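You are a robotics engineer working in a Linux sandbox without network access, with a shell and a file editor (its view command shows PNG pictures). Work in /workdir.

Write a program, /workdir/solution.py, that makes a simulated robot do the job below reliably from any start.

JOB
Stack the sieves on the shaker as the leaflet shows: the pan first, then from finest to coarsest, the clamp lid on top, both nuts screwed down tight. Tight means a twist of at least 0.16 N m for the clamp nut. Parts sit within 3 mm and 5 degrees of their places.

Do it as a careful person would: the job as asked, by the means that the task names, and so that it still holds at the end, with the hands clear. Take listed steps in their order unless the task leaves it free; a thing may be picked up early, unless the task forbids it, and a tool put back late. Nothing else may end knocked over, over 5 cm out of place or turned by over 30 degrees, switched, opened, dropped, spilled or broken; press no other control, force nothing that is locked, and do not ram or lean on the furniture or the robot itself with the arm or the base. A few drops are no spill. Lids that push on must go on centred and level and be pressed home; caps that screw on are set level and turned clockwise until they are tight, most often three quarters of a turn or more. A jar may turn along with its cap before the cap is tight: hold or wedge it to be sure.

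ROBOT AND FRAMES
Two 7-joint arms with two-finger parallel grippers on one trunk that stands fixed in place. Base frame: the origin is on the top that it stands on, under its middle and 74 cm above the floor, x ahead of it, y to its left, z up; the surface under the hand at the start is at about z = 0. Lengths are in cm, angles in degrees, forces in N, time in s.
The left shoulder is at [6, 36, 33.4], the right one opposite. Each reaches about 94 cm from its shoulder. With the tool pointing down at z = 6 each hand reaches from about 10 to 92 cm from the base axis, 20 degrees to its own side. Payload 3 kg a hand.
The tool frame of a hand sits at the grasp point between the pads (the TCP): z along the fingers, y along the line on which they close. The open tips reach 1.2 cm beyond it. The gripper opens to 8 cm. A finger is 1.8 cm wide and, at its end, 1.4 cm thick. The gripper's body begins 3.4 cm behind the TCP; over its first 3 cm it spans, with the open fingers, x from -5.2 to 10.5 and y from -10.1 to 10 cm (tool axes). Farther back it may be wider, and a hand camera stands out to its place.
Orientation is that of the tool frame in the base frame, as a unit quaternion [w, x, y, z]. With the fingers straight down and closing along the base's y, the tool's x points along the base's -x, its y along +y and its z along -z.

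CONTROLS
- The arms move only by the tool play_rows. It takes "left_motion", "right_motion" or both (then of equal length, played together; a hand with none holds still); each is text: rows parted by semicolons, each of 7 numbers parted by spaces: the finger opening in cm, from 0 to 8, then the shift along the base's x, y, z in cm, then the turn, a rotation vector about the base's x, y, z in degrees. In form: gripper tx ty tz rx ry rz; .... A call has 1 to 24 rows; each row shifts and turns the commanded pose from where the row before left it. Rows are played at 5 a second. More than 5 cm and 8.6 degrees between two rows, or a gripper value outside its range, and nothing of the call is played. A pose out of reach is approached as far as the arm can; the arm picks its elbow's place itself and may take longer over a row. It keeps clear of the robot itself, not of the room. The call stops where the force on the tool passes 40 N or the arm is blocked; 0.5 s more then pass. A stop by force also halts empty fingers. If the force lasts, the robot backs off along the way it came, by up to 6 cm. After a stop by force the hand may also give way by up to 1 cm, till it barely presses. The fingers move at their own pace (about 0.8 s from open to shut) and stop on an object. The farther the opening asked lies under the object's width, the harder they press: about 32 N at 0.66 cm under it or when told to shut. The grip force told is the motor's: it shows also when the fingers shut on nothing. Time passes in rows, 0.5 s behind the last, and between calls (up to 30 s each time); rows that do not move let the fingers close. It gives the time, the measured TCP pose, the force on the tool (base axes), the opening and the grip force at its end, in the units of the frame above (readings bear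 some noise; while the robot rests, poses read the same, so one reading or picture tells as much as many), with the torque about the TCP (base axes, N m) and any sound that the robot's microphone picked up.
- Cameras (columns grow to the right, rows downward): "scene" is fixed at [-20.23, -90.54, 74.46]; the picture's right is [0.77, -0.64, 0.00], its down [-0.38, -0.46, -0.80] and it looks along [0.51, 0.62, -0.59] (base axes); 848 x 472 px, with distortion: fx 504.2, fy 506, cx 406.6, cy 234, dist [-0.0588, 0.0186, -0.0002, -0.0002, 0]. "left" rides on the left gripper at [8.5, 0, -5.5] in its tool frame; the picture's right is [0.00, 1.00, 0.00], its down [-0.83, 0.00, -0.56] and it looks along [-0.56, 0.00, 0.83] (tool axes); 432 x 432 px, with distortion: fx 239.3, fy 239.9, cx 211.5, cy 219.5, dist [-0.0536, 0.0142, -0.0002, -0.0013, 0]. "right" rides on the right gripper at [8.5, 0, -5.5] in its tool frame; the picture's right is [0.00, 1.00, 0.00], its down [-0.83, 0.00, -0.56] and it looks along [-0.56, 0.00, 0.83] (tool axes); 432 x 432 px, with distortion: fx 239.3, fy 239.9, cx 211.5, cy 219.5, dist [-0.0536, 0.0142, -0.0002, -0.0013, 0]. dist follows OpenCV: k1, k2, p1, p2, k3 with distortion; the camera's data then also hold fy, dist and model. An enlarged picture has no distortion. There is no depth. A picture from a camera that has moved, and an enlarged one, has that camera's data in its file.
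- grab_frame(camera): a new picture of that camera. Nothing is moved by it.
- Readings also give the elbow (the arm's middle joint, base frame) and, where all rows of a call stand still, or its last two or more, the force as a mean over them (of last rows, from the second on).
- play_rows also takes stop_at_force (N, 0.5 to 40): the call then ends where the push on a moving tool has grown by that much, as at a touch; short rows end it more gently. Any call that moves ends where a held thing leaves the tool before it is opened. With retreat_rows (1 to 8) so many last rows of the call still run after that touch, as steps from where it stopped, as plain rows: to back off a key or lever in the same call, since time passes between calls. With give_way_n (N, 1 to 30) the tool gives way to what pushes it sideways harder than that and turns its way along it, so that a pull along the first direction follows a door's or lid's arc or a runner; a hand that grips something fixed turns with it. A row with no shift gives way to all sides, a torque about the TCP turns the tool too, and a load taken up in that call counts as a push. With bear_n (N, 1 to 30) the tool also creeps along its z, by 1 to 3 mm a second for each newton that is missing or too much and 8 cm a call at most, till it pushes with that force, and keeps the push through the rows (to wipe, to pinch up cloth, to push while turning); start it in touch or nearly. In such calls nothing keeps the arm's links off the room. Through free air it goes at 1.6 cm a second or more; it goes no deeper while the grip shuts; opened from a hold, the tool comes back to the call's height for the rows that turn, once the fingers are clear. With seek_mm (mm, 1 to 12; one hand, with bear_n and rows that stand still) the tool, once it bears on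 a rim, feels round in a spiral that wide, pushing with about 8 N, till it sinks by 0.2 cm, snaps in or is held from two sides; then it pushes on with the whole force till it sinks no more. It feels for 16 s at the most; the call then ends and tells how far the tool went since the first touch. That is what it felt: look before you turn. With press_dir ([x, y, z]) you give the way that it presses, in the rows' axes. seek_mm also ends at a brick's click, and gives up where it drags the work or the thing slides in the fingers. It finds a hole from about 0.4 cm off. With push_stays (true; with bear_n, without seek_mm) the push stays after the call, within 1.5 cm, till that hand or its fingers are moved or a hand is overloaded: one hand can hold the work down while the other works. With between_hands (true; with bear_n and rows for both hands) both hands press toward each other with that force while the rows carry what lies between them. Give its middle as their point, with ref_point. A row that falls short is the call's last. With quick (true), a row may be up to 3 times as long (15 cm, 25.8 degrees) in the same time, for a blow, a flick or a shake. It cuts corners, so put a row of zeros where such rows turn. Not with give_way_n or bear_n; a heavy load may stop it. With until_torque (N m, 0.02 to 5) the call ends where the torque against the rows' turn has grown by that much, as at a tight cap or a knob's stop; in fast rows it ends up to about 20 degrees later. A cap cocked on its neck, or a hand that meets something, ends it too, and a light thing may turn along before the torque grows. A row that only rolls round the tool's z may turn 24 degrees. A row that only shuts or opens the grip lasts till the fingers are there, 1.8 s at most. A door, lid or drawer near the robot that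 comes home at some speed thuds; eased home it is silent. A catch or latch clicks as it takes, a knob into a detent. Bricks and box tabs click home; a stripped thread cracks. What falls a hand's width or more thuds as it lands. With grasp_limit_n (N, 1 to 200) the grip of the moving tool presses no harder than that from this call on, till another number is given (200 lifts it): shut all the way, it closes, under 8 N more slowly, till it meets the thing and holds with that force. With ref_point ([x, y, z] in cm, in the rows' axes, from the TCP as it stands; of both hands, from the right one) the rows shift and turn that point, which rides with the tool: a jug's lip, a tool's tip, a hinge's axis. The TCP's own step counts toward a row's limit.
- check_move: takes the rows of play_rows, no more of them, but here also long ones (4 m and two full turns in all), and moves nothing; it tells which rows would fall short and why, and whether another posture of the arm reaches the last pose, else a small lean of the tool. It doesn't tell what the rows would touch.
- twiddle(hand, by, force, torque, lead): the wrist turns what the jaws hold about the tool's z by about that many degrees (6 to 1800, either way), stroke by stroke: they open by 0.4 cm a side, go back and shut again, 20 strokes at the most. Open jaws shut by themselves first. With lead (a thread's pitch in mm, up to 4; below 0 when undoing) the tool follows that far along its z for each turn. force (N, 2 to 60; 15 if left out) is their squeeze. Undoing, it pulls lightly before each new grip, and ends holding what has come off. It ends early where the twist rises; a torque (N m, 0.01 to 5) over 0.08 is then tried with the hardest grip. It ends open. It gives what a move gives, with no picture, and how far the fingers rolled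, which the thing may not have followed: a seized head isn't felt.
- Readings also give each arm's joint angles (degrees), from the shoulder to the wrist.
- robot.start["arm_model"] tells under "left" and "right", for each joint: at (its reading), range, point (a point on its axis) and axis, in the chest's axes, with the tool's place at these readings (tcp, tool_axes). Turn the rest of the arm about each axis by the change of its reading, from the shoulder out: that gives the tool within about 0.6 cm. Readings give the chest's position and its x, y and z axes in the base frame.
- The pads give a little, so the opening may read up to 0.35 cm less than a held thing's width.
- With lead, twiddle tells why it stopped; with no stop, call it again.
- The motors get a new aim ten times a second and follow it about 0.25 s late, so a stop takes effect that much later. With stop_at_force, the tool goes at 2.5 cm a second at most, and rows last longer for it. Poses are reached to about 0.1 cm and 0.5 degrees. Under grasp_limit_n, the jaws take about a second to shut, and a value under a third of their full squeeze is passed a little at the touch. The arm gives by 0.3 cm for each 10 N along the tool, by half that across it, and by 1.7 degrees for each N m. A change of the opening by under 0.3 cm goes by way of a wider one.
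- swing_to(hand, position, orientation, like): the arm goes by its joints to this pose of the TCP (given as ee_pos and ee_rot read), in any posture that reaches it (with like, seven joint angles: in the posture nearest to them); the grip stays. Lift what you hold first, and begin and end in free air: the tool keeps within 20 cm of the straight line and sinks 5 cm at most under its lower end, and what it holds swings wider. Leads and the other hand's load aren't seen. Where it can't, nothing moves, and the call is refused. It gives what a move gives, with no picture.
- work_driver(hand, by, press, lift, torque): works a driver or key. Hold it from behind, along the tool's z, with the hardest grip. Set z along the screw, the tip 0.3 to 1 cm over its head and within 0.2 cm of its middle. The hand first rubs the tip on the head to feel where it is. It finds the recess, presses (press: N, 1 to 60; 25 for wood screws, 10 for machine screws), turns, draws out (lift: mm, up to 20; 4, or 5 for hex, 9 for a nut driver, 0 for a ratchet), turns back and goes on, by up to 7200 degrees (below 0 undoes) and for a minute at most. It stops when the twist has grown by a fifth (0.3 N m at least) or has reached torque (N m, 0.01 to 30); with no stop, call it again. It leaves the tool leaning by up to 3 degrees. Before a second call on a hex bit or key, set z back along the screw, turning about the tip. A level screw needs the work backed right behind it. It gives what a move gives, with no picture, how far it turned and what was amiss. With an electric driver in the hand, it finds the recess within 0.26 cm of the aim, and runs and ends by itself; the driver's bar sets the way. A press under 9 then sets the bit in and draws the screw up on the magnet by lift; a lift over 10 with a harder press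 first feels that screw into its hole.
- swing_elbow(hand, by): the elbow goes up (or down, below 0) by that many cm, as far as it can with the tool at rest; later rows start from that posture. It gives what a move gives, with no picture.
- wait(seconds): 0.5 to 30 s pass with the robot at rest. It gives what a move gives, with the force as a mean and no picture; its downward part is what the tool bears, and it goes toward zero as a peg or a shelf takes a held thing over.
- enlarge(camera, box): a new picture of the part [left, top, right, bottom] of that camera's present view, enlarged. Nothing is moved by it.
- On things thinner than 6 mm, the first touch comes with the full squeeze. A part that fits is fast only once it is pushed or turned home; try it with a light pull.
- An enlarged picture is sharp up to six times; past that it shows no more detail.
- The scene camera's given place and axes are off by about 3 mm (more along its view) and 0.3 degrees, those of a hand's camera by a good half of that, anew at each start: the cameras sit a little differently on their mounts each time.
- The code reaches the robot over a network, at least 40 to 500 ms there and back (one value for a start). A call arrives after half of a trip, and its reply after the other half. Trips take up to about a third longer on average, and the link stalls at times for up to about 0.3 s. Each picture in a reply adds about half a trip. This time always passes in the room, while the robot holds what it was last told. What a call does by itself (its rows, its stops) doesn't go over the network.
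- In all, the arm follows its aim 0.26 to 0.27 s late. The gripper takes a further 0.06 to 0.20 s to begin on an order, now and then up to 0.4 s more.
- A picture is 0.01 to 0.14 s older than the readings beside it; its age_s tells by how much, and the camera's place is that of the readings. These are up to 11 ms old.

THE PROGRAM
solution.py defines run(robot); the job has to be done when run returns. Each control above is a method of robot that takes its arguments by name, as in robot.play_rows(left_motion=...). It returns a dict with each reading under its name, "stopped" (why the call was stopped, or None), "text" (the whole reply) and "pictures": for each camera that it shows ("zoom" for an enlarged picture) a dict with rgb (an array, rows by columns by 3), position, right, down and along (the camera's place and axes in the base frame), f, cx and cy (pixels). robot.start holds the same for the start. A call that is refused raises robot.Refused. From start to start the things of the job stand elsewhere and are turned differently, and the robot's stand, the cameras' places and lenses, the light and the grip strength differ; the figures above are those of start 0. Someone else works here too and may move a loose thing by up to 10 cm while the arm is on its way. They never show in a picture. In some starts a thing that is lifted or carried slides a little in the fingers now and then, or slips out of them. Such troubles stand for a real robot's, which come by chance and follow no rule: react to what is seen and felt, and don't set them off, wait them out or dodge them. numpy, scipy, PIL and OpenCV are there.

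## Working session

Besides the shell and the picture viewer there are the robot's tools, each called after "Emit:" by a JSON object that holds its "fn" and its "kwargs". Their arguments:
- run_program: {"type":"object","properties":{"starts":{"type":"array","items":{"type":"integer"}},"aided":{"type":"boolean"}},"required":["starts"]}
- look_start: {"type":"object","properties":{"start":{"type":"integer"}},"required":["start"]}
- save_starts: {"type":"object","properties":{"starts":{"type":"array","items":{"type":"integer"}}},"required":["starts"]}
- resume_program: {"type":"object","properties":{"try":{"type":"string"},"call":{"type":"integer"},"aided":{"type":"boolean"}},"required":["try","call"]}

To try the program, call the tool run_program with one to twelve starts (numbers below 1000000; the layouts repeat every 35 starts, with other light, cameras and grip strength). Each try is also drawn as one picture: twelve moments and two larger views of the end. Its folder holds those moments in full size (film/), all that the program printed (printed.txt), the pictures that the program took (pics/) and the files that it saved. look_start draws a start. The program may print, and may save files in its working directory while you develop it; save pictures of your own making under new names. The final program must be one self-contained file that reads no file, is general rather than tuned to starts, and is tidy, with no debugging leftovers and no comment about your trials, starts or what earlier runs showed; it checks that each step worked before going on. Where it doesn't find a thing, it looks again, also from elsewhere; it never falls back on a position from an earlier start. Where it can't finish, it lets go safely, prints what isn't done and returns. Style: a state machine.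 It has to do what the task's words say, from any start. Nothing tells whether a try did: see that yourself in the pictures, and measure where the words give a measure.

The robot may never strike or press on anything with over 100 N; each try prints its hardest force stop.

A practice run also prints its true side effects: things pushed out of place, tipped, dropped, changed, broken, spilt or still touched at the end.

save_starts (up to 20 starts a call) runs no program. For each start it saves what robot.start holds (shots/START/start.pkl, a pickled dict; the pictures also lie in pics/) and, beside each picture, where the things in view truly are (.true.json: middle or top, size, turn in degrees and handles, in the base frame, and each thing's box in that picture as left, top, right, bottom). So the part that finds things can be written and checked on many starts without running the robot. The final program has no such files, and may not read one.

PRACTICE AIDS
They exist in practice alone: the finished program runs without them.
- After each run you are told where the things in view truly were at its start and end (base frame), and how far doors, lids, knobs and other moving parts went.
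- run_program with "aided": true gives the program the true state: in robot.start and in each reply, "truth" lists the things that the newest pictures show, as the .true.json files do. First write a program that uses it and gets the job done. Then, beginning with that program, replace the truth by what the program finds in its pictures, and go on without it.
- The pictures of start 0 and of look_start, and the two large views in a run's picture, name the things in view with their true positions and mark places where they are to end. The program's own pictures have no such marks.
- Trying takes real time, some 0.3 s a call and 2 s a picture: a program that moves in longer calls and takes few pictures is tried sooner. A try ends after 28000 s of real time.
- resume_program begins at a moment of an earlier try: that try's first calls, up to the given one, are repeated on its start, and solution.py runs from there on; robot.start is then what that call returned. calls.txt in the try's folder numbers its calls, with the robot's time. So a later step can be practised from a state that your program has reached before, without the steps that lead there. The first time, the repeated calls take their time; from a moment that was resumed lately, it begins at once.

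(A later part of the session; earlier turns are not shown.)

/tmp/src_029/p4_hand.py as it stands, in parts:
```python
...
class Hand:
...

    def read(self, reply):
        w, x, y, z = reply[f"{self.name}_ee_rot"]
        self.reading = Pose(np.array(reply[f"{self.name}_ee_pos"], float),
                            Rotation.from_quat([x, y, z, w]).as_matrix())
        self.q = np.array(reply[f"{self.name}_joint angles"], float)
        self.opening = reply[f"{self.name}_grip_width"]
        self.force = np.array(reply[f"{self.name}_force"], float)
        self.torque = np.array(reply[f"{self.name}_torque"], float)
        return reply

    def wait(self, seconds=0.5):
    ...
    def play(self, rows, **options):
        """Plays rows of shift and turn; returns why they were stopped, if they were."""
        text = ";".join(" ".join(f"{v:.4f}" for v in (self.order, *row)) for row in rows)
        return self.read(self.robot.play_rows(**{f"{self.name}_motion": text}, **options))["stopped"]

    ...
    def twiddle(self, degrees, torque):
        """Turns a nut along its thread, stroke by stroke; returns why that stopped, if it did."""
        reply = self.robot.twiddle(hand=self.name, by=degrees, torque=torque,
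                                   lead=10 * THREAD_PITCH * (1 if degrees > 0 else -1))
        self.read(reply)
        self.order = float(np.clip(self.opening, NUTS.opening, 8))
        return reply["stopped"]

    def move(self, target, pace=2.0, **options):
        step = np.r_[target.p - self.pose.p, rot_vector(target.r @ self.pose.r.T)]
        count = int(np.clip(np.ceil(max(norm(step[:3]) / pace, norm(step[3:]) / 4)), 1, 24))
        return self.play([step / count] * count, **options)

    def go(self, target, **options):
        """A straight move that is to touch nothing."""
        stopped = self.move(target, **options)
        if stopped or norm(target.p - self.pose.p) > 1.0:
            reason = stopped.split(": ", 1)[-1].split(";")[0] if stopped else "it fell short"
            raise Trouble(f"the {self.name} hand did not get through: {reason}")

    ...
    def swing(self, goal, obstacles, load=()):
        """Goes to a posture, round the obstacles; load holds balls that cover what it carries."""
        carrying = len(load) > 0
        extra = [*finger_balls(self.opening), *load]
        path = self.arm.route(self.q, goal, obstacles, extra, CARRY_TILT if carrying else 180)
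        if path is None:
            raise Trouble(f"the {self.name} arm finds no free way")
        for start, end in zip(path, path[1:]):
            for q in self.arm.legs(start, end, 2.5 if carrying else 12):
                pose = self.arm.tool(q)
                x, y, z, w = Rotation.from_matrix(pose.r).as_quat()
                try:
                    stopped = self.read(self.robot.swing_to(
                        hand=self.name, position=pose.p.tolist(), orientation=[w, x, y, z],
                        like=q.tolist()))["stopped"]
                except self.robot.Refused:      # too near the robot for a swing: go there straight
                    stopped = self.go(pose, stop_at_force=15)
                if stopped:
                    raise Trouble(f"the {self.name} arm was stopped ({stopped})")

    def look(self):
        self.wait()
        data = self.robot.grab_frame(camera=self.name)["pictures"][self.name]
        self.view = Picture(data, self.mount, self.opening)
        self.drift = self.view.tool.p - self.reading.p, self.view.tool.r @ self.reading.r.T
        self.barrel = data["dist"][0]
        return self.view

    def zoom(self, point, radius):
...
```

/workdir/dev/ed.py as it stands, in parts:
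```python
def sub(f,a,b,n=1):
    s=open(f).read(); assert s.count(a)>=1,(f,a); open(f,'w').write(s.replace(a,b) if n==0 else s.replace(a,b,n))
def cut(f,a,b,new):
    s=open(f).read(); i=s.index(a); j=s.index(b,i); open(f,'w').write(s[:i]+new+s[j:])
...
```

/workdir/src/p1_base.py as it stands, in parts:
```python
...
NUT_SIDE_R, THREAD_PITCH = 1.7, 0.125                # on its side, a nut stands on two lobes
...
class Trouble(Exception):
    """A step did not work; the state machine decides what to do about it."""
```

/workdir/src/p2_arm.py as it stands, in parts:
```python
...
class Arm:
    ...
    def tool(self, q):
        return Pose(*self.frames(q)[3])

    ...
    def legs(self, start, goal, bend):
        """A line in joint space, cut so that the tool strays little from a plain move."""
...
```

```bash
cd /workdir && sed -n 520,700p src/p5_job.py; cat src/p2_arm.py
```

```text
        hand.go(tool, pace=0.3, stop_at_force=5)
        hand.settle(tool, 0.08)
        hand.set_fingers(0)
        self.grip = hand.pose.inverse() * self.plan.pick
        self.feel_grip()
        hand.go(tool.raised(HOVER), pace=1.0)
        self.feel_grip()
        return State.CARRY

    def carry(self):
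        hand = self.hand
        hand.swing(self.plan.place_q, self.obstacles(hand, without=self.thing), self.thing.balls(self.grip))
        self.feel_grip()
        if not self.plan.final:
            return State.SET_DOWN
        return State.START_NUT if self.thing.kind is NUTS else State.SEAT

    def set_down(self):
        hand, place = self.hand, self.plan.place
        hand.go(place.raised(2.0) * self.grip.inverse(), stop_at_force=6)
        hand.move(place.raised(-0.3) * self.grip.inverse(), pace=0.2, stop_at_force=4)
        self.thing.pose = place
        self.let_go(HOVER)
        self.troubles += 1
        return State.SURVEY if place.tilt > 1 else State.CHOOSE

    def seat(self):
        """Nests a sieve in the one below, or slides the lid over the rods and into the top one."""
        hand, place = self.hand, self.plan.place
        mouths = [SKIRT_H] if self.thing.kind is SIEVES else [ROD_Z - LID_DISC_Z - place.p[2], SKIRT_H]
        hand.go(place.raised(OVER_RODS - place.p[2]) * self.grip.inverse())
        hand.go(place.raised(mouths[0] + 1.5) * self.grip.inverse(), stop_at_force=8)
        self.feel_grip()
        for mouth in mouths:
            self.enter(place, mouth)
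        hand.settle(place.raised(0.25) * self.grip.inverse())       # draws the stack onto the axis
        hand.move(place.raised(-0.1) * self.grip.inverse(), pace=0.15, stop_at_force=4)
        return State.RELEASE

    def start_nut(self):
        """Feels the nut onto the tip of its rod."""
        hand, place = self.hand, self.plan.place
        hand.go(place.raised(1.5) * self.grip.inverse(), stop_at_force=6)
        self.feel_grip()
        for width in (3, 5):
            hand.settle(place.raised(0.5) * self.grip.inverse())
            hand.play(np.zeros((6, 6)), bear_n=4, seek_mm=width)
            self.thing.pose = hand.pose * self.grip
            if self.thing.pose.p[2] < ROD_Z - 0.35:
                self.grip = None
                return State.SCREW
        raise Trouble("the nut does not go onto its rod")

    def reach_nut(self):
        """Brings the open fingers round a nut that is on its rod."""
        hand, rod = self.plan.hand, self.plan.place
        self.view_from(hand, self.plan.place_q)
        pose = self.see_nut(hand.view, rod, NUT_HOME_Z + 0.5)
        if not pose:
            raise Trouble("the nut is not on its rod")
        self.thing.pose, hand.order = pose, NUTS.opening
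        tool = Pose(np.r_[rod.p[:2], pose.p[2] + NUT_GRIP_Z], (rod * self.plan.grip.inverse()).r)
        hand.settle(tool.raised(LOW_HOVER), 0.2)
        hand.go(tool, pace=0.3, stop_at_force=5)
        hand.settle(tool, 0.08)
        return State.SCREW

    def screw(self):
        """Turns the nut until it is down on the lid and the twist has risen to TIGHT."""
        hand, rod = self.hand, self.plan.place
        for _ in range(7):
            stopped = hand.twiddle(1800, TIGHT)
            pose = self.see_nut(hand.look(), rod, hand.pose.p[2] - NUT_GRIP_Z)
            if not pose:
                raise Trouble("the nut is not on its rod")
            self.thing.pose = pose
            if stopped and "torque asked" in stopped and pose.p[2] < NUT_HOME_Z + 0.35:
                return State.RELEASE
            hand.go(Pose(np.r_[rod.p[:2], pose.p[2] + NUT_GRIP_Z], hand.pose.r), stop_at_force=8)
            if stopped and pose.p[2] > ROD_Z - 1.0:       # jammed at the start of the thread
                hand.twiddle(-180, TIGHT)
        raise Trouble("the nut does not come tight")

    def release(self):
        self.let_go(OVER_RODS + 4 - self.hand.pose.p[2])
        return State.CHECK

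    def check(self):
        """Looks whether the thing stayed home when the hand let go."""
        hand, thing, place = self.hand, self.thing, self.plan.place
        hand.set_fingers(8)
        picture = hand.look()
        if thing.kind is NUTS:
            pose = self.see_nut(picture, place, NUT_HOME_Z)
            home = pose and pose.p[2] < NUT_HOME_Z + 0.35
            if home and len(self.placed) == SIEVES.count + 1:
                self.first_nut = thing, self.plan
        else:
            home = self.see_seated(picture, place)
        if not home:
            raise Trouble(f"the {thing.name} is not seen in its place")
        return self.done_with_thing()

    def recover(self):
        """Gets the hand clear; then it puts down what it holds, or looks where the thing is."""
        hand, thing = self.hand, self.thing
        if hand is None:
            return State.SURVEY if self.troubles <= PATIENCE else State.PARK
        hand.wait()
        if not self.holding():
            self.grip = None
            if hand.order < 3:
                hand.set_fingers(thing.kind.opening)
        at_shaker = self.near_shaker(hand.pose.p)
        rise = (OVER_RODS + 4 if at_shaker else HOVER + 4) - hand.pose.p[2]
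        if rise > 0:
            hand.move(hand.pose.raised(rise), pace=1.0, stop_at_force=15)
        if self.holding():
            for spot in [*self.free_spots(hand.pose.p * [1, 1, 0]), self.plan.pick]:
                place, _, q = self.best_place(hand, self.grip, spot)
                if place:
                    self.plan = Plan(hand, self.grip, self.plan.pick, place, hand.q, q, False)
                    return State.CARRY
            raise Trouble(f"there is no room to put the {thing.name} down")
        if self.troubles > PATIENCE:
            return State.PARK
        return State.REVIEW if at_shaker and self.plan and self.plan.final else State.SURVEY

    def review(self):
        """Looks from other sides whether the thing is in its place after all."""
        thing = self.thing
        for hand in self.views_of(self.plan.place.p + 2 * Z, 30, 3, pitches=(0, 60)):
            place = hand.shaker * self.plan.hand.shaker.inverse() * self.plan.place
            if thing.kind is NUTS:
                if self.see_nut(hand.zoom(place.p, 3.5), place, NUT_HOME_Z + 0.5):
                    return State.REACH_NUT
            elif self.see_seated(hand.close_up(thing.shape, place), place):
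                return self.done_with_thing()
        return State.SURVEY

    def abandon(self):
        """The last resort: what is held goes straight down until it rests, and is let go."""
        if self.holding():
            self.hand.move(self.hand.pose.raised(-self.hand.pose.p[2]), stop_at_force=4)
            self.let_go(HOVER)
        return State.PARK

    def park(self):
        self.take(None)
        return State.DONE


def run(robot):
    Job(robot).run()
# ---------------------------------------------------------------- arms and what is in their way
class Obstacles:
    """Upright cylinders and boxes on the table, and a limit to the right of the work."""

    def __init__(self, right_limit):
        self.right_limit = right_limit
        self.cylinders, self.boxes = [], []

    def cylinder(self, centre, radius, top):
        self.cylinders.append([centre[0], centre[1], radius, top])

    def box(self, pose, half):
        self.boxes.append((pose, np.array(half, float)))

    def room(self, points):
        """How far the points are from all but the table."""
        d = points[..., 1] - self.right_limit
        for x, y, radius, top in self.cylinders:
            side = np.hypot(points[..., 0] - x, points[..., 1] - y) - radius
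            d = np.minimum(d, np.hypot(np.maximum(side, 0), np.maximum(points[..., 2] - top, 0)))
        for pose, half in self.boxes:
            d = np.minimum(d, norm(np.maximum(np.abs((points - pose.p) @ pose.r) - half, 0)))
        return d

    def distance(self, points):
        return np.minimum(self.room(points), points[..., 2] + 0.3)


class Arm:
    """Kinematics and shape of one arm.  The left one is the mirror image of the right one."""

    UPPER, FORE, WRIST = np.array([[8.25, 0, 31.6], [-8.25, 0, 38.4], [-8.8, 0, 20.7]])
    PARKED = np.array([0.0, -30, 0, 60, 0, 150, 0])
    # Balls (x, y, z, radius) that cover the links, each in the frame of its link.
    UPPER_BALLS = [[2, 0, 24, 6.5], [8.25, 4, 31.6, 7], [8.25, -4, 31.6, 7]]
    FORE_BALLS = [[0, 0, -32, 6.5], [0, 0, -25, 6], [0, 5, -18, 5], [0, 8, -12, 4.3],
                  [0, 8.5, -6, 4.5], [0, 8.5, 0, 5.2], [0, 4, 0, 5.4], [0, 0, 0, 5.2]]
    WRIST_BALLS = [[-4.4, 0, 0, 5]] + [[-8.8, 0, z, 4.7] for z in (-3.5, 0, 3.5, 7)]
    HAND_BALLS = ([[x, y, z, 2.1] for y in np.linspace(-8.4, 8.4, 8)
                   for x, z in ((0, -5.3), (-1.2, -8.2), (1.2, -8.2))]
                  + [[0, -6.4, -12.5, 2.6], [-3.5, 0, -5.6, 2.3], [-3.5, 0, -7.5, 2.3],
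                     [8.9, 0, -6.2, 2.2], [5.5, 0, -8, 1.5]])

    def __init__(self, name, start):
        model = start["arm_model"][name]
        self.name = name
        self.side = 1 if name == "right" else -1
        self.shoulder = np.add(model["point"][1], start["chest position"])
        self.low, self.high = np.array(model["range"], float).T

    def frames(self, q):
        """Origins and axes of upper arm, forearm, wrist and tool, for postures q (..., 7)."""
        q = np.moveaxis(np.asarray(q, float), -1, 0)
        upper = rot_z(self.side * q[0]) @ rot_y(q[1]) @ rot_z(self.side * q[2])
        bent = upper @ rot_y(q[3])
        fore = bent @ rot_z(self.side * q[4])
        wrist = fore @ rot_y(q[5])
        centre = self.shoulder + upper @ self.UPPER + bent @ self.FORE
        return [(np.broadcast_to(self.shoulder, centre.shape), upper), (centre, fore),
                (centre, wrist), (centre + wrist @ self.WRIST, wrist @ rot_z(self.side * q[6]))]

    def tool(self, q):
        return Pose(*self.frames(q)[3])

    def margin(self, q):
        return np.minimum(q - self.low, self.high - q).min(-1)

    def postures(self, pose):
        """All postures that put the tool at the pose, for closely spaced angles of joint 7."""
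        q7 = np.arange(self.low[6] + 3, self.high[6] - 2, 3.0)
        wrist = pose.r @ rot_z(-self.side * q7)
        reach = pose.p - wrist @ self.WRIST - self.shoulder
        a, b = norm(self.UPPER), norm(self.FORE)
        kink = np.arctan2(*self.UPPER[::2]) - np.arctan2(*self.FORE[::2])
        found = []
        with np.errstate(invalid="ignore", divide="ignore"):
            q4 = np.degrees(kink + np.arccos((norm(reach) ** 2 - a * a - b * b) / (2 * a * b)))
            w = rot_y(-q4) @ self.UPPER + self.FORE
            m = np.einsum("nji,nj->ni", wrist, reach)
            spread = np.arccos(w[:, 2] / np.hypot(m[:, 0], m[:, 2]))
            for sign in (1, -1):
                q6 = wrap(np.degrees(np.arctan2(-m[:, 0], m[:, 2]) + sign * spread) - 70) + 70
                fore = wrist @ rot_y(-q6)
                n = np.einsum("nji,nj->ni", fore, reach)
                q5 = np.degrees(np.arctan2(-n[:, 1] / w[:, 0], n[:, 0] / w[:, 0]))
                upper = fore @ rot_z(-q5) @ rot_y(-q4)
                q1 = np.degrees(np.arctan2(upper[:, 1, 2], upper[:, 0, 2]))
                q2 = np.degrees(np.arccos(upper[:, 2, 2].clip(-1, 1)))
                q3 = np.degrees(np.arctan2(upper[:, 2, 1], -upper[:, 2, 0]))
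                for turn, lean in ((0, q2), (180, -q2)):
                    found.append(np.stack([self.side * wrap(q1 + turn), lean,
                                           self.side * wrap(q3 + turn), q4,
                                           self.side * q5, q6, q7], 1))
            q = np.vstack(found)
            return q[self.margin(q) > 2]

    def strain(self, q):
        """How far postures are from an easy one: elbow up, nothing twisted or near its end."""
        elbow = self.frames(q)[0][1] @ self.UPPER
        return (0.12 * np.maximum(0, 16 - self.margin(q)) + 0.006 * np.abs(q[..., 2])
                + 0.008 * np.abs(q[..., 4]) + 0.1 * np.maximum(0, 22 - elbow[..., 2])
                + 0.06 * np.maximum(0, 62 - q[..., 3]) + 0.04 * np.maximum(0, 5 - q[..., 5]))

    def nearest(self, pose, q):
        """The posture at the pose into which posture q goes over, or None."""
        options = self.postures(pose)
        if not len(options):
            return None
        change = np.abs(options - q)
        change[:, 0] = change[:, 2] = np.abs((options - q)[:, [0, 2]].sum(1))
        best = np.argmin(0.02 * norm(change) + 0.003 * norm(options - q) + self.strain(options))
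        return options[best] if change[best].max() < 70 else None

    def clearance(self, q, obstacles, extra=()):
        """Least gap between arm and obstacles; extra holds more balls, in the tool's frame."""
        mirror = [1, self.side, 1, 1]
        links = [np.multiply(balls, mirror) for balls in
                 (self.UPPER_BALLS, self.FORE_BALLS, self.WRIST_BALLS, self.HAND_BALLS)]
        links[3] = np.vstack([links[3], np.reshape(extra, (-1, 4))])
        centres = np.concatenate([p[..., None, :] + balls[:, :3] @ np.swapaxes(r, -1, -2)
                                  for (p, r), balls in zip(self.frames(q), links)], -2)
        radii = np.concatenate([balls[:, 3] for balls in links])
        gap = obstacles.distance(centres)
        own = centres[..., len(links[0]) + 2:, :] - self.shoulder
        column = np.hypot(np.hypot(own[..., 0], own[..., 1]), np.maximum(own[..., 2], 0)) - 7.5
        gap[..., len(links[0]) + 2:] = np.minimum(gap[..., len(links[0]) + 2:], column)
        return (gap - radii).min(-1)

    def best_posture(self, pose, obstacles, extra=(), gap=1.5):
        """The easiest posture at the pose that keeps the gap, and its strain; or None, inf."""
        q = self.postures(pose)
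        if len(q):
            strain = self.strain(q)
            order = np.argsort(strain)[:24]
            room = self.clearance(q[order], obstacles, extra)
            cost = np.where(room > gap, strain[order] + 0.4 * np.maximum(0, 4 - room), np.inf)
            if np.isfinite(cost.min()):
                return q[order[cost.argmin()]], cost.min()
        return None, np.inf

    def waypoints(self, start, goal):
        """Postures by way of which the arm may go from start to goal."""
        vias = [start, goal]
        for q in (start, goal):
            pose = self.tool(q)
            vias += [self.nearest(pose.raised(h), q) for h in (6, 13, 20, 27)]
            vias += [q + [0, lean, 0, bend, 0, 0, 0]
                     for lean, bend in ((0, -18), (0, -36), (-15, 0), (-15, -25))]
        for q1, (q2, q4), share in itertools.product(
                range(-40, 90, 20), ((-20, 160), (10, 135), (-35, 142), (-5, 122), (-15, 110)),
                (0.2, 0.8)):
            vias.append([q1, q2, 0, q4, 0, 180 - q2 - q4, start[6] + share * (goal - start)[6]])
        return np.array(vias[:2] + [q for q in vias[2:]
                                    if q is not None and self.margin(np.array(q)) > 3])

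    def route(self, start, goal, obstacles, extra=(), max_tilt=180):
        """Postures from start to goal with clear straight lines in joint space between them."""
        vias = self.waypoints(start, goal)
        room = self.clearance(vias, obstacles, extra)
        keep = (room > 2.5) | (np.arange(len(vias)) < 2)
        vias, room = vias[keep], room[keep]
        lengths = norm((vias[:, None] - vias) * [1, 1.3, 0.7, 1, 0.5, 0.5, 0.3]) + 10
        checked = set()
        for _ in range(400):
            total, before = dijkstra(lengths, indices=0, return_predecessors=True)
            if not np.isfinite(total[1]):
                break
            path = [1]
            while path[0] != 0:
                path.insert(0, before[path[0]])
            for i, j in zip(path, path[1:]):
                if (i, j) in checked:
                    continue
                q = np.linspace(vias[i], vias[j], 3 + int(np.abs(vias[i] - vias[j]).max() / 1.5))
                tilt = np.degrees(np.arccos(-self.frames(q)[3][1][:, 2, 2].clip(-1, 1)))
                needed = min(2.5, min(room[i], room[j]) - 0.2)
                if tilt.max() > max_tilt or self.clearance(q, obstacles, extra).min() < needed:
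                    lengths[i, j] = lengths[j, i] = 0
                    break
                checked.add((i, j))
            else:
                return vias[path]
        return None

    def legs(self, start, goal, bend):
        """A line in joint space, cut so that the tool strays little from a plain move."""
        for count in range(1, 16):
            stops = np.linspace(start, goal, 2 * count + 1)
            p, r = self.frames(stops)[3]
            turn = rot_vector(r[2::2] @ np.swapaxes(r[:-1:2], 1, 2))
            stray = rot_vector(rot(turn / 2) @ r[:-1:2] @ np.swapaxes(r[1::2], 1, 2))
            if norm(stray).max() < bend and norm(p[1::2] - (p[2::2] + p[:-1:2]) / 2).max() < 5:
                break
        return stops[2::2]
```

```bash
cd /workdir && cat src/p3_vision.py; cat mk.sh res.sh lg.sh dev/debug.py dev/ed.py dev/rl.py
```

```text
# ---------------------------------------------------------------- edge models of the things
def loop(radius, z, count=48, centre=(0.0, 0.0), lobe=0.0):
    """Points and tangents of a level circle, or with lobe of a five-pointed star."""
    a = np.linspace(0, 2 * np.pi, count, endpoint=False)
    r = radius + lobe * np.cos(5 * a)
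    points = np.stack([centre[0] + r * np.cos(a), centre[1] + r * np.sin(a), z + 0 * a], 1)
    return np.hstack([points, unit(np.roll(points, -1, 0) - np.roll(points, 1, 0))])


def line(a, b, count):
    return np.hstack([np.linspace(a, b, count), np.tile(unit(np.subtract(b, a)), (count, 1))])


def rectangle(half, z, corner, count):
    x, y = half
    return np.vstack([edge for s in (1, -1) for edge in (
        line((s * x, corner - y, z), (s * x, y - corner, z), count),
        line((corner - x, s * y, z), (x - corner, s * y, z), count))])


def within(value, low, high):
    return (value > low + 0.04) & (value < high - 0.04)


@dataclass
class Shape:
    edges: np.ndarray       # rows of a point and the edge's direction there
    solid: object           # tells which points (x, y, z) lie inside the thing
    posts: list             # upright cylinders (x, y, radius, bottom, top), seen by their sides
    size: float             # the radius of a ball round it
    middle: float           # the height of that ball's centre
    lie: Pose = None        # how it lies, if it has fallen over

    def seen(self, pose, picture):
        """The edges that the picture can show, as points and directions in the base frame."""
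        pose = pose * self.lie if self.lie else pose
        eye = pose.inverse()(picture.camera.p)
        edges = [self.edges]
        for x, y, radius, bottom, top in self.posts:
            towards = complex(eye[0] - x, eye[1] - y)
            for side in (1, -1) if abs(towards) > 2 * radius else ():
                angle = np.angle(towards) + side * np.arccos(radius / abs(towards))
                at = (x + radius * np.cos(angle), y + radius * np.sin(angle))
                edges.append(line((*at, bottom), (*at, top), 2 + int(top - bottom)))
        points, tangents = np.hsplit(np.vstack(edges), 2)
        rays = points + np.arange(0.1, 9, 0.14)[:, None, None] * unit(eye - points)
        keep = ~self.solid(*np.moveaxis(rays, -1, 0)).any(0) & picture.shows(pose(points))
        return pose(points[keep]), tangents[keep] @ pose.r.T


def sieve_solid(x, y, z):
    r = np.hypot(x, y)
    return (within(r, SIEVE_INNER_R, SIEVE_R) & within(z, SKIRT_H, SIEVE_H)
            | (r < SKIRT_R) & within(z, 0, SKIRT_H))


def lid_solid(x, y, z):
    return ((np.hypot(x, y) < SIEVE_R - 0.04) & within(z, SKIRT_H, LID_DISC_Z)
            | (abs(x) < ROD_Y - 1) & (abs(y) < BAR_HALF - 0.04) & within(z, LID_DISC_Z, BAR_Z)
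            | (abs(x) < KNOB_HALF[0]) & (abs(y) < KNOB_HALF[1]) & within(z, BAR_Z, KNOB_Z - 0.2))


def nut_solid(x, y, z):
    r = NUT_R + NUT_LOBE * np.cos(5 * np.arctan2(y, x))
    return (np.hypot(x, y) < r - 0.06) & within(z, NUT_COLLAR_H, NUT_H)


def collared_nut_solid(x, y, z):
    return nut_solid(x, y, z) | (np.hypot(x, y) < NUT_COLLAR_R - 0.04) & within(z, 0, NUT_H)


def shaker_solid(x, y, z):
    return ((abs(x) < DECK_HALF[0] - 0.2) & (abs(y) < DECK_HALF[1] - 0.2) & (z < DECK_Z - 0.04)
            | within(np.hypot(x, y), *RING_R) & (z < RING_Z - 0.04))


def bar_end(side):
    arc = loop(BAR_HALF, BAR_Z, 20, (side * ROD_Y, 0))
    return np.vstack([arc[side * arc[:, 0] > ROD_Y], loop(HOLE_R, BAR_Z, 16, (side * ROD_Y, 0)),
                      line((-ROD_Y, side * BAR_HALF, BAR_Z), (ROD_Y, side * BAR_HALF, BAR_Z), 24)])


RIMS = [loop(SIEVE_R, SIEVE_H), loop(SIEVE_INNER_R, SIEVE_H)]
PAN = Shape(np.vstack(RIMS + [loop(SIEVE_R, SKIRT_H)]), sieve_solid,
            [(0, 0, SIEVE_R, SKIRT_H + 0.3, SIEVE_H - 0.3)], 6.2, 2.3)
SIEVE = Shape(np.vstack([PAN.edges] + [loop(SIEVE_R, z) for z in BAND_Z]), sieve_solid,
              PAN.posts, 6.2, 2.3)
LID = Shape(np.vstack([loop(SIEVE_R, LID_DISC_Z), bar_end(1), bar_end(-1)]), lid_solid, [], 10.8, 2)
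NUT = Shape(np.vstack([loop(NUT_R, z, 50, lobe=NUT_LOBE) for z in (NUT_COLLAR_H, NUT_H)]
                      + [loop(NUT_BORE_R, NUT_H, 20)]), nut_solid, [], 2.5, 1.2)
NUT_ON_SIDE = Shape(np.vstack([NUT.edges, loop(NUT_COLLAR_R, 0, 36), loop(NUT_BORE_R, 0, 20)]),
                    collared_nut_solid, [], 2.8, NUT_SIDE_R,
                    Pose(np.array([1.25, 0, NUT_SIDE_R]), rot_y(-90)))
NUT_ON_HEAD = replace(NUT_ON_SIDE, middle=1.0, lie=Pose(NUT_H * Z, rot_y(180)))
SHAKER = Shape(np.vstack([loop(r, RING_Z) for r in RING_R] + [rectangle(DECK_HALF, DECK_Z, 0.6, 16)]
                         + [loop(TIP_R, ROD_Z, 10, (0, y)) for y in (ROD_Y, -ROD_Y)]),
               shaker_solid, [(0, y, ROD_R, 8.0, ROD_Z - 0.5) for y in (ROD_Y, -ROD_Y)], 13.5, 5)


# ---------------------------------------------------------------- pictures
CAMERA = Pose(np.array([8.5, 0, -5.5]), rot_y(-34.27) @ rot_z(90))    # in the tool's frame
SIGHT = CAMERA.r @ unit(np.array([0, -0.15, 1]))    # a line of sight well clear of the fingers


def edge_field(image):
    """Per pixel, the edge's direction as a doubled angle; its size is near 1 on clear edges."""
    smooth = cv2.GaussianBlur(image, (0, 0), 0.6)
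    g = cv2.Scharr(smooth, -1, 1, 0, scale=1 / 32) + 1j * cv2.Scharr(smooth, -1, 0, 1, scale=1 / 32)
    power = (abs(g) ** 2).sum(-1)
    return ((g * g).sum(-1) / (power + 8 * np.median(power) + 0.002)).astype(np.complex64)


def blur(values, sigma):
    return (cv2.GaussianBlur(values.real.copy(), (0, 0), sigma)
            + 1j * cv2.GaussianBlur(values.imag.copy(), (0, 0), sigma))


def sample(image, pixels):
    return cv2.remap(image, pixels.astype(np.float32), None, cv2.INTER_LINEAR)


class Picture:
    """A hand camera's picture, freed of distortion, with the gripper masked out."""

    def __init__(self, data, mount, opening):
        self.f, self.centre = data["f"], np.array([data["cx"], data["cy"]])
        self.image = np.sqrt(data["rgb"].astype(np.float32) + 4)
        if "dist" in data:
            lens, ideal = (np.array([[self.f, 0, data["cx"]], [0, fy, data["cy"]], [0, 0, 1]])
                           for fy in (data["fy"], self.f))
            self.image = cv2.undistort(self.image, lens, np.array(data["dist"]), None, ideal)
        axes = np.transpose([data["right"], data["down"], data["along"]])
        self.given = Pose(np.array(data["position"], float), Rotation.from_matrix(axes).as_matrix())
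        self.camera = self.given.nudged(mount)
        self.tool = self.given * CAMERA.inverse()
        self.free = np.pad(np.ones(np.subtract(self.image.shape[:2], 4), np.uint8), 2)
        blocks = [[(x, y, z) for x in (-3, 2.5) for y in (-10, 10) for z in (-3.3, -4)]]
        for side in (1, -1):
            blocks.append([(x, side * (opening / 2 + y), z) for x in (-1.1, 1.1) for y, z in
                           ((-0.1, 1.4), (1.5, 1.4), (-0.1, -1.2), (0.5, -3.4), (3.3, -3.4))])
        for block in blocks:
            outline = cv2.convexHull(self.project(self.tool(block)).astype(np.int32))
            cv2.fillConvexPoly(self.free, outline, 0)
        self.fields = {}

    def project(self, points):
        v = self.camera.inverse()(points)
        return self.centre + self.f * v[..., :2] / np.maximum(v[..., 2:], 0.5)

    def lookup(self, values, pixels):
        u, v = np.moveaxis(np.rint(pixels).astype(int), -1, 0)
        return values[v.clip(0, values.shape[0] - 1), u.clip(0, values.shape[1] - 1)]

    def shows(self, points):
        ray, eye = points - self.camera.p, self.camera.p
        share = (BRACKET_SIZE[2] - eye[2]) / np.minimum(ray[..., 2:], -1e-6)
        behind = (abs(eye[:2] + share * ray[..., :2] - [BRACKET_X, 0]) < BRACKET_SIZE[:2]).all(-1)
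        return (self.lookup(self.free, self.project(points)) > 0) & ~(behind & (share[..., 0] < 1))

    def scale(self, points):
        """Pixels to a cm at these points."""
        return self.f / np.maximum(self.camera.inverse()(points)[..., 2], 0.5)

    def field(self, sigma):
        level = max(0, round(2 * np.log2(sigma / 0.5)))
        if level not in self.fields:
            self.fields[level] = blur(edge_field(self.image) * self.free, 0.5 * 2 ** (level / 2))
        return self.fields[level]

    def normals(self, points, tangents):
        """Where edges lie in the picture, and their normals there."""
        pixels = self.project(points)
        along = unit(self.project(points + 0.02 * tangents) - pixels)
        return pixels, along[..., ::-1] * [1, -1]

    def agreement(self, points, tangents, sigma=0.5):
        """How well edges (..., n, 3) lie on the picture's edges: about 1 if they all do."""
        pixels, normals = self.normals(points, tangents)
        expected = (normals[..., 0] - 1j * normals[..., 1]) ** 2
        return (self.lookup(self.field(sigma), pixels) * expected).real.mean(-1)

    def edge_offsets(self, pixels, normals, reach):
        """For each pixel, how far along its normal the likeliest edge lies, and how clear it is."""
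        steps = np.arange(-np.ceil(2 * reach) - 2, np.ceil(2 * reach) + 2.1) / 2
        spots = pixels[:, None] + steps[:, None] * normals[:, None]
        aside = normals[:, None, ::-1] * [1, -1]
        profile = np.mean([sample(self.image, spots + s * aside) for s in (-1, 0, 1)], 0)
        slope = norm(profile[:, 2:] - profile[:, :-2])
        left, here, right = slope[:, :-2], slope[:, 1:-1], slope[:, 2:]
        clear = here / (here + 0.25) * (here >= left) * (here > right)
        best = np.arange(len(pixels)), np.argmax(clear * np.exp(-(steps[2:-2] / reach) ** 2), 1)
        fraction = (right - left)[best] / np.maximum(2 * (2 * here - left - right)[best], 1e-6)
        return steps[2:-2][best[1]] + fraction.clip(-0.5, 0.5) / 2, clear[best]

    def plan(self, xs, ys, z):
        """The picture laid on a level plane (rows along x), and where that plane is in view."""
        points = np.stack(np.broadcast_arrays(xs[:, None], ys, z), -1)
        return sample(self.image, self.project(points)), self.shows(points)


# ---------------------------------------------------------------- fitting the models
UPRIGHT = (2.0, 2.0, 0.15, 0.3, 0.3, 20.0)      # how far a fit may shift and turn a standing thing


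def score(shape, pose, picture):
    points, tangents = shape.seen(pose, picture)
    if len(points) < 20:
        return 0.0
    return picture.agreement(points, tangents, 0.015 * picture.scale(pose.p))


def search(shape, pose, picture, spread, pivot=None):
    """The pose near the given one that agrees best with the picture, by ever finer sampling.

    The spread tells how far to look in each of the six ways, along the axes of the pivot."""
    random = np.random.default_rng(0)
    pivot = pivot or pose
    held = pivot.inverse() * pose
    for shrink in (1, 0.5, 0.22, 0.1):
        points, tangents = shape.seen(pivot * held, picture)
        if len(points) < 20:
            break
        steps = random.uniform(-shrink, shrink, (1500 if shrink == 1 else 500, 6)) * spread
        steps[0] = 0
        axes = np.swapaxes(pivot.r @ rot(steps[:, 3:]), 1, 2)
        moved = pivot.inverse()(points) @ axes + pivot(steps[:, None, :3])
        sigma = 0.16 * shrink * max(spread[:3]) * np.median(picture.scale(points))
        pivot = pivot.nudged(steps[picture.agreement(moved, tangents @ pivot.r @ axes, sigma).argmax()])
    return pivot * held


def edge_equations(shape, pose, picture, reach, pivot):
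    """Edge offsets in units of their noise, their weights, and their slopes for a step."""
    points, tangents = shape.seen(pose, picture)
    if len(points) < 8:
        return np.zeros(0), np.zeros(0), np.zeros((0, 6))
    pixels, normals = picture.normals(points, tangents)
    scale = picture.scale(points)
    offsets, clear = picture.edge_offsets(pixels, normals, max(1.5, reach * np.median(scale)))
    depthwise = -((pixels - picture.centre) * normals).sum(1, keepdims=True) / picture.f
    pull = scale[:, None] * np.hstack([normals, depthwise]) @ picture.camera.r.T
    slopes = np.hstack([pull @ pivot.r, np.radians(np.cross(points - pivot.p, pull) @ pivot.r)])
    noise = np.hypot(0.4, 0.012 * scale)
    return offsets / noise, clear ** 2, slopes / noise[:, None]


def refine(shape, pose, pictures, spread, pivot=None):
    """Robust least-squares fit of a nearly right pose to the edges in the pictures."""
    pivot = pivot or pose
    held, total, prior = pivot.inverse() * pose, np.zeros(6), np.diag(1 / np.square(spread))
    for reach in (0.2, 0.12, 0.07, 0.05):
        offsets, weights, slopes = map(np.concatenate, zip(*(
            edge_equations(shape, pivot * held, picture, reach, pivot) for picture in pictures)))
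        step = np.zeros(6)
        for soft in np.array([100, 40, 20, 20]) * reach:
            weighted = slopes.T * weights / (2 + 2 * ((offsets - slopes @ step) / soft) ** 2) ** 2
            step = np.linalg.solve(weighted @ slopes + prior, weighted @ offsets - prior @ total)
        pivot, total = pivot.nudged(step), total + step
    return pivot * held


def fit(shape, guess, picture, spread, prior, pivot=None):
    """The pose near the guess and its score.  A search has to do clearly better than the guess."""
    poses = [refine(shape, pose, [picture], prior, pivot)
             for pose in (guess, search(shape, guess, picture, spread, pivot))]
    scores = [score(shape, pose, picture) for pose in poses]
    best = int(scores[1] > scores[0] + 0.1)
    return poses[best], scores[best]


def at_height(picture, point, z):
    """Where the line of sight through the point meets the level z."""
    ray = point - picture.camera.p
    return picture.camera.p + ray * (z - picture.camera.p[2]) / ray[2]


def locate(shape, guess, picture, reach, turn):
    """The pose of a thing that stands on the table near the guess, and its score."""
    pose, quality = fit(shape, guess, picture, (reach, reach, 0, 0, 0, turn), UPRIGHT)
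    x, y, _ = at_height(picture, pose([0, 0, shape.middle]), shape.middle)
    return Pose.upright(x, y, 0, pose.yaw), quality


def calibrate(views, guess):
    """The camera's offset on its mount and the shaker's pose that best explain the views, each
    of them a camera's given pose and the shaker's pose as seen from there."""
    marks = np.array([[0, y, z] for y in (ROD_Y, -ROD_Y) for z in (RING_Z, ROD_Z)]
                     + [[x, 0, RING_Z] for x in (6, -6)])

    guess = Pose.upright(*guess.p[:2], 0, guess.yaw)

    def errors(v):
        shaker = guess.nudged(v[6:])
        return np.concatenate([((given.nudged(v[:6]) * seen)(marks) - shaker(marks)).ravel() / 0.04
                               for given, seen in views] + [v[:6] / 0.2, v[8:11] / 0.15])

    fit = least_squares(errors, np.zeros(12), loss="soft_l1")
    return fit.x[:6], guess.nudged(fit.x[6:]), 0.04 * np.sqrt(np.mean(fit.fun ** 2))


# ---------------------------------------------------------------- finding the things
PLAN_STEP = 0.15
PLAN_X, PLAN_Y = np.arange(0, 78, PLAN_STEP), np.arange(-80, 85, PLAN_STEP)


def round_spots(picture, radius, z, least):
    """Centres of level circles of about this radius at this height, the clearest first."""
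    image, visible = picture.plan(PLAN_X, PLAN_Y, z)
    rows, columns = (slice(i.min(), i.max() + 1) for i in np.nonzero(visible))
    edges = edge_field(image[rows, columns]) * visible[rows, columns]
    span = np.arange(-round(radius / PLAN_STEP) - 4, round(radius / PLAN_STEP) + 5) * PLAN_STEP
    spoke = span + 1j * span[:, None]
    ring = np.exp(-((abs(spoke) - radius) / 0.25) ** 2)
    ring = ring / ring.sum() * np.exp(2j * np.angle(spoke))
    match = sum(cv2.filter2D(part(edges).copy(), -1, part(ring).astype(np.float32),
                             borderType=cv2.BORDER_CONSTANT) for part in (np.real, np.imag))
    i, j = np.nonzero((match >= cv2.dilate(match, np.ones((21, 21)))) & (match > least))
    order = np.argsort(-match[i, j])[:12]
    return np.stack([PLAN_X[rows][i], PLAN_Y[columns][j], z + 0 * i], 1)[order]


def mesh_pitch(picture, pose):
    """The distance between the wires of a sieve's mesh; 0 for the pan's plain floor."""
    span = np.arange(-128, 128) / 32
    image, visible = picture.plan(pose.p[0] + span, pose.p[1] + span, pose.p[2] + SKIRT_H)
    floor = np.stack(np.broadcast_arrays(span[:, None], span, SKIRT_H), -1)
    eye = picture.camera.p - pose.p
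    at_rim = floor + (eye - floor) * (SIEVE_H - SKIRT_H) / (eye[2] - SKIRT_H)
    room = np.minimum(4.0 - norm(floor[..., :2]), SIEVE_INNER_R - 0.2 - norm(at_rim[..., :2]))
    window = (room / 1.5).clip(0, 1) * cv2.blur(visible.astype(np.float32), (15, 15)) ** 4
    grey = image.mean(-1)
    ripple = np.fft.fft2((grey / cv2.GaussianBlur(grey, (0, 0), 14) - 1) * window) / window.sum()
    power = cv2.dilate(abs(np.fft.fftshift(ripple))[1:, 1:], np.ones((3, 3)))
    grid = np.minimum(power, np.rot90(power))       # wires run both ways; moire and rods do not
    waves = np.hypot(*np.ogrid[-127:128, -127:128]) / 8
    grid[(waves < 0.6) | (waves > 9)] = 0
    if grid.max() < 0.008:
        return 0.0
    first = waves[grid > 0.3 * grid.max()].min()
    ring = (waves < first + 0.3) & (grid > 0.3 * grid.max())
    return 1 / waves[ring].mean()


def find_leaflet(pictures):
    """The leaflet's pose: the middle of its bright front edge, with x pointing away."""
    total, count = 0.0, 0.0
    for picture in pictures:
        image, visible = picture.plan(PLAN_X[::2], PLAN_Y[::2], 0.0)
        red = np.log(image[..., 0] + 1)
        visible = visible & np.roll(visible, 2, 0) & np.roll(visible, -2, 0)
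        total += ((np.roll(red, -2, 0) - np.roll(red, 2, 0)) / 0.25).clip(-1, 1) * visible
        count += visible
    rise = (total / np.maximum(count, 1)).astype(np.float32)
    best, found = 0.5, None
    for yaw in np.arange(-24, 24.1, 1.0):
        strip = np.zeros((61, 151), np.float32)
        ends = (rot_z(yaw)[1::-1, 1] * LEAFLET_HALF / (2 * PLAN_STEP) * [[1], [-1]] + [75, 30])
        cv2.line(strip, *np.rint(ends).astype(int).tolist(), 1)
        match = cv2.filter2D(rise, -1, strip / strip.sum(), borderType=cv2.BORDER_CONSTANT)
        match[PLAN_X[::2] < 25] = 0
        i, j = np.unravel_index(match.argmax(), match.shape)
        if match[i, j] > best:
            best, found = match[i, j], Pose.upright(PLAN_X[2 * i], PLAN_Y[2 * j], 0, yaw)
    return found
#!/bin/bash
# mk.sh [extra files]: build solution.py
cd /workdir; cat src/p1_base.py src/p2_arm.py src/p3_vision.py src/p4_hand.py src/p5_job.py "$@" > solution.py; python -c "import solution" 
#!/bin/bash
# res.sh statefile [extra files]
cd /workdir; f=$1; shift; python -c "
import base64,sys; print('_RESUME = %r' % base64.b64encode(open('$f','rb').read()).decode())" > /tmp/res.py; ./mk.sh dev/debug.py /tmp/res.py "$@"; rm -f log.txt
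#!/bin/bash
# lg.sh logfile : compact view
grep -v "swing_to.*\] $" $1 | sed -e 's/play_rows //; s/stopped in row/STOP row/; s/the force on the tool changed by as much as was asked.*/force/; s/(left hand)//; s/(right hand)//; s/stop_at_force/F/; s/, /,/g; s/  */ /g' | awk '/^ err/{printf " %s",$0; next}{printf "\n%s",$0}' | cut -c1-${2:-260}; echo


# ================= development logging
import pickle, time
np.set_printoptions(suppress=True, precision=2, linewidth=200)
_LOG = open('log.txt', 'w', buffering=1)
def _log(*a): print(*a, file=_LOG)
def _ps3(p): return '%s r%s' % (p.p.round(2), rot_vector(p.r).round(2))
def _ps(p): return '%s r%s' % (p.p, rot_vector(p.r).round(1))
_N = [0]
class _Robot:
    def __init__(s, r): s._r = r; s.start = r.start; s.Refused = r.Refused
    def __getattr__(s, name):
        f = getattr(s._r, name)
        def g(**k):
            try: r = f(**k)
            except s.Refused as e: _log('   refused', name, np.round(k.get('position', 0), 1), np.round(k.get('like', 0)), str(e)[:300]); raise
            _N[0] += 1
            if name in ('grab_frame', 'enlarge', 'wait'): return r
            h = k.get('hand') or ('left' if 'left_motion' in k else 'right')
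            extra = [l for l in r['text'].split('\n') if not l.startswith(('clock', 'left_', 'right_', 'chest', 'left j', 'right j', 'truth', 'stops so far'))]
            opt = {a: b for a, b in k.items() if a not in ('left_motion', 'right_motion', 'position', 'orientation', 'like', 'hand')}
            _log('   #%d %.0fs %s %s %s p%s F%s T%s w%s q%s %s' % (_N[0], r['clock'], name, h[0], opt or '', r[h + '_ee_pos'], r[h + '_force'], r[h + '_torque'], r[h + '_grip_width'], np.round(r[h + '_joint angles']).astype(int).tolist(), extra or ''))
            return r
        return g
import io, base64, zlib
_LIE1, _LIE2 = NUT_LIES[1:]
class _P(pickle.Pickler):
    def persistent_id(s, o):
        if isinstance(o, _Robot): return 'robot'
        if isinstance(o, Picture): return 'none'
        if isinstance(o, Kind) and o in NUT_LIES[1:]: return '_LIE%d' % NUT_LIES.index(o)
        if isinstance(o, (type, Kind, Shape)):
            for k, v in globals().items():
                if v is o and not k.startswith('_'): return k
def _save(job, name):
    b = io.BytesIO(); _P(b).dump((job, name, _N[0])); open('st_%04d_%s.pkl' % (_N[0], name), 'wb').write(b.getvalue())
def _restore(data, robot):
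    class U(pickle.Unpickler):
        def persistent_load(s, k): return robot if k == 'robot' else None if k == 'none' else globals()[k]
    job, name, _N[0] = U(io.BytesIO(data)).load(); return job, name
def _wrap(name):
    f = getattr(Job, name)
    def g(self, *a, **k):
        t = time.time(); _log('%s begins after call %d' % (name.upper(), _N[0])); _save(self, name)
        try: return f(self, *a, **k)
        except Exception as e: _log('  !!', name, repr(e)); raise
        finally:
            if name == 'survey': _log('  shaker', self.shaker and _ps(self.shaker), 'leaflet', self.leaflet and _ps(self.leaflet), [(t.name, t.pose.p) for t in self.loose])
            if name == 'choose' and self.plan: p = self.plan; _log('  plan', self.thing.name, p.hand.name, 'grip', p.grip.p, 'pick', _ps(p.pick), p.pick_q.round(), 'place', _ps(p.place), p.place_q.round(), '%.1fs' % (time.time() - t))
            if name in ('approach', 'grasp'): _log('  pick', _ps(self.plan.pick))
            if name == 'inspect': _log('  pitches', [round(t.pitch, 3) for t in self.loose if t.kind is SIEVES])
    setattr(Job, name, g)
for _s in State:
    if hasattr(Job, _s.value): _wrap(_s.value)
_fg = Job.feel_grip
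def _feel(self, *a, **k):
    r = _fg(self, *a, **k); g = self.grip
    _log('  grip', g.p, rot_vector(g.r @ self.plan.grip.r.T), 'w', self.hand.opening, 'score 0')
    return r
Job.feel_grip = _feel
_fit = fit
def fit(shape, guess, picture, spread, prior, pivot=None):
    import sys
    r = _fit(shape, guess, picture, spread, prior, pivot); f = sys._getframe(1); who = f.f_code.co_name
    if who == 'locate': who = f.f_back.f_code.co_name
    if who != '<genexpr>' or r[1] > 0.45: _log('  fit', who, [k for k in ('NUT_ON_SIDE', 'NUT_ON_HEAD', 'NUT', 'LID', 'PAN', 'SIEVE', 'SHAKER') if globals()[k] is shape][0], r[0].p, 'moved', r[0].p - guess.p, 'tilt %.1f' % r[0].tilt, 'yaw %.0f q %.2f' % (r[0].yaw, r[1])); return r
_cal = calibrate
def calibrate(views, guess):
    r = _cal(views, guess); _log('  calibration', len(views), r[0].round(3), _ps(r[1]), '%.3f' % r[2]); return r
_RESUME = None
def run(robot):
    if _RESUME:
        job, name = _restore(base64.b64decode(_RESUME), _Robot(robot)); return _resumed(job, State(name))
    Job(_Robot(robot)).run()
def _resumed(job, state): job.run(state)

_mv = Hand.move
def _move(self, target, *a, **k):
    r = _mv(self, target, *a, **k); _log('        err', self.pose.p - target.p, rot_vector(self.pose.r @ target.r.T)); return r
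Hand.move = _move
def sub(f,a,b,n=1):
    s=open(f).read(); assert s.count(a)>=1,(f,a); open(f,'w').write(s.replace(a,b) if n==0 else s.replace(a,b,n))
def cut(f,a,b,new):
    s=open(f).read(); i=s.index(a); j=s.index(b,i); open(f,'w').write(s[:i]+new+s[j:])
B,A,V,H,J=['/workdir/src/'+f for f in ('p1_base.py','p2_arm.py','p3_vision.py','p4_hand.py','p5_job.py')]
import json,glob,os,sys,time,pickle,io,re
exec(''.join(open('/workdir/src/'+f).read() for f in ('p1_base.py','p2_arm.py','p3_vision.py','p4_hand.py','p5_job.py')))
_v=open('/workdir/dev/vlib.py').read(); exec(_v[_v.index('def raw'):])
np.set_printoptions(suppress=True,precision=2,linewidth=200)
_LIE1,_LIE2=NUT_LIES[1:]
class _U(pickle.Unpickler):
    def persistent_load(s,k): return None if k in('robot','none') else globals()[k]
    def find_class(s,m,n): return globals()[n] if n in('Job','Hand','Arm','Pose','Thing','Plan','State','Obstacles') else super().find_class(m,n)
def state(f): return _U(open(f,'rb')).load()
def picfiles(d):
    fs=sorted((f for f in glob.glob(d+'/pics/*.png') if not os.path.basename(f).startswith('000')),key=lambda f:int(os.path.basename(f).split('_')[0]))
    ns=[int(l.split()[0]) for l in open(d+'/calls.txt') if l.split()[-1] in('grab_frame','enlarge')]
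    return dict(zip(ns[len(ns)-len(fs):],fs))
def before(P,n): return P[max(k for k in P if k<=n)]
def ps(p): return '%s r%s'%(p.p,rot_vector(p.r).round(1))
```

```bash
cd /workdir && cat > /tmp/e.py <<'EOF'
exec(open('dev/ed.py').read())
cut(H,'''        for start, end in zip(path, path[1:]):
            for q in self.arm.legs''','    def look(self):','''        for start, end in zip(path, path[1:]):
            for q in self.arm.legs(start, end, 2.5 if carrying else 12):
                self.hop(q)

    def hop(self, q, cuts=2):
        """One swing of the joints.  If it is refused, shorter ones are tried, then a plain move."""
        pose = self.arm.tool(q)
        x, y, z, w = Rotation.from_matrix(pose.r).as_quat()
        try:
            stopped = self.read(self.robot.swing_to(hand=self.name, position=pose.p.tolist(),
                                                    orientation=[w, x, y, z], like=q.tolist()))
        except self.robot.Refused:
            stopped = None
            for stop in np.linspace(self.q, q, 4)[1:] if cuts else ():
                self.hop(stop, cuts - 1)
            if not cuts:
                self.go(pose, stop_at_force=15)
        if stopped:
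            raise Trouble(f"the {self.name} arm was stopped ({stopped})")

''')
sub(H,'''        self.torque = np.array(reply[f"{self.name}_torque"], float)
        return reply
''','''        return reply.get("stopped")
''')
sub(H,'''        self.force = np.array(reply[f"{self.name}_force"], float)
''','')
sub(H,'''    def read(self, reply):
''','''    def read(self, reply):
        """Takes over a reply's readings; returns why the call was stopped, if it was."""
''')
sub(H,'''        return self.read(self.robot.play_rows(**{f"{self.name}_motion": text}, **options))["stopped"]''','''        return self.read(self.robot.play_rows(**{f"{self.name}_motion": text}, **options))''')
sub(H,'''        reply = self.robot.twiddle(hand=self.name, by=degrees, torque=torque,
                                   lead=10 * THREAD_PITCH * (1 if degrees > 0 else -1))
        self.read(reply)
''','''        stopped = self.read(self.robot.twiddle(hand=self.name, by=degrees, torque=torque,
                                               lead=10 * THREAD_PITCH * (1 if degrees > 0 else -1)))
''')
sub(H,'''        return reply["stopped"]
''','''        return stopped
''')
EOF
python /tmp/e.py; grep -n "\.force\|\.torque" src/*.py dev/debug.py; sed -n 10,85p src/p4_hand.py; ./res.sh runs/029_start28/st_0518_survey.pkl
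```

```text
class Hand:
    """One arm with its gripper and its camera."""

    def __init__(self, robot, name):
        self.robot, self.name = robot, name
        self.arm = Arm(name, robot.start)
        self.order = 8.0                # the opening that is asked of the fingers
        self.drift = np.zeros(3), np.eye(3)     # from the readings' frame to the pictures'
        self.mount = np.zeros(6)        # how far the camera is off its given place
        self.shaker = None              # the shaker's pose as this arm measures it
        self.view = None
        self.read(robot.start)

    @property
    def pose(self):
        return Pose(self.reading.p + self.drift[0], self.drift[1] @ self.reading.r)

    def read(self, reply):
        """Takes over a reply's readings; returns why the call was stopped, if it was."""
        w, x, y, z = reply[f"{self.name}_ee_rot"]
        self.reading = Pose(np.array(reply[f"{self.name}_ee_pos"], float),
                            Rotation.from_quat([x, y, z, w]).as_matrix())
        self.q = np.array(reply[f"{self.name}_joint angles"], float)
        self.opening = reply[f"{self.name}_grip_width"]
        return reply.get("stopped")

    def wait(self, seconds=0.5):
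        self.read(self.robot.wait(seconds=seconds))

    def play(self, rows, **options):
        """Plays rows of shift and turn; returns why they were stopped, if they were."""
        text = ";".join(" ".join(f"{v:.4f}" for v in (self.order, *row)) for row in rows)
        return self.read(self.robot.play_rows(**{f"{self.name}_motion": text}, **options))

    def set_fingers(self, opening, **options):
        self.order = opening
        self.play(np.zeros((4, 6)), **options)

    def twiddle(self, degrees, torque):
        """Turns a nut along its thread, stroke by stroke; returns why that stopped, if it did."""
        stopped = self.read(self.robot.twiddle(hand=self.name, by=degrees, torque=torque,
                                               lead=10 * THREAD_PITCH * (1 if degrees > 0 else -1)))
        self.order = float(np.clip(self.opening, NUTS.opening, 8))
        return stopped

    def move(self, target, pace=2.0, **options):
        step = np.r_[target.p - self.pose.p, rot_vector(target.r @ self.pose.r.T)]
        count = int(np.clip(np.ceil(max(norm(step[:3]) / pace, norm(step[3:]) / 4)), 1, 24))
        return self.play([step / count] * count, **options)

    def go(self, target, **options):
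        """A straight move that is to touch nothing."""
        stopped = self.move(target, **options)
        if stopped or norm(target.p - self.pose.p) > 1.0:
            reason = stopped.split(": ", 1)[-1].split(";")[0] if stopped else "it fell short"
            raise Trouble(f"the {self.name} hand did not get through: {reason}")

    def settle(self, target, tolerance=0.06):
        """Goes to a pose close by as exactly as the joints' friction allows."""
        for share in (1.0, *[0.6] * 7):
            shift, turn = target.p - self.pose.p, rot_vector(target.r @ self.pose.r.T)
            if norm(shift * [1, 1, 0.5]) < tolerance and norm(turn) < 6 * tolerance:
                break
            self.go(Pose(self.pose.p + share * shift, rot(share * turn) @ self.pose.r), pace=0.5)

    def swing(self, goal, obstacles, load=()):
        """Goes to a posture, round the obstacles; load holds balls that cover what it carries."""
        carrying = len(load) > 0
        extra = [*finger_balls(self.opening), *load]
        path = self.arm.route(self.q, goal, obstacles, extra, CARRY_TILT if carrying else 180)
        if path is None:
            raise Trouble(f"the {self.name} arm finds no free way")
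        for start, end in zip(path, path[1:]):
            for q in self.arm.legs(start, end, 2.5 if carrying else 12):
```

```bash
cd /workdir && cat > /tmp/e.py <<'EOF'
exec(open('dev/ed.py').read())
cut(H,'''        try:
            stopped = self.read(self.robot.swing_to(''','    def look(self):','''        try:
            reply = self.robot.swing_to(hand=self.name, position=pose.p.tolist(),
                                        orientation=[w, x, y, z], like=q.tolist())
        except self.robot.Refused:
            if cuts:
                for stop in np.linspace(self.q, q, 4)[1:]:
                    self.hop(stop, cuts - 1)
            else:
                self.go(pose, stop_at_force=15)
            return
        if stopped := self.read(reply):
            raise Trouble(f"the {self.name} arm was stopped ({stopped})")

''')
EOF
python /tmp/e.py; ./res.sh runs/029_start28/st_0518_survey.pkl; ls runs | tail -5
```

```text
029_start27
029_start28
030_start25
031_start25
032_start25
```

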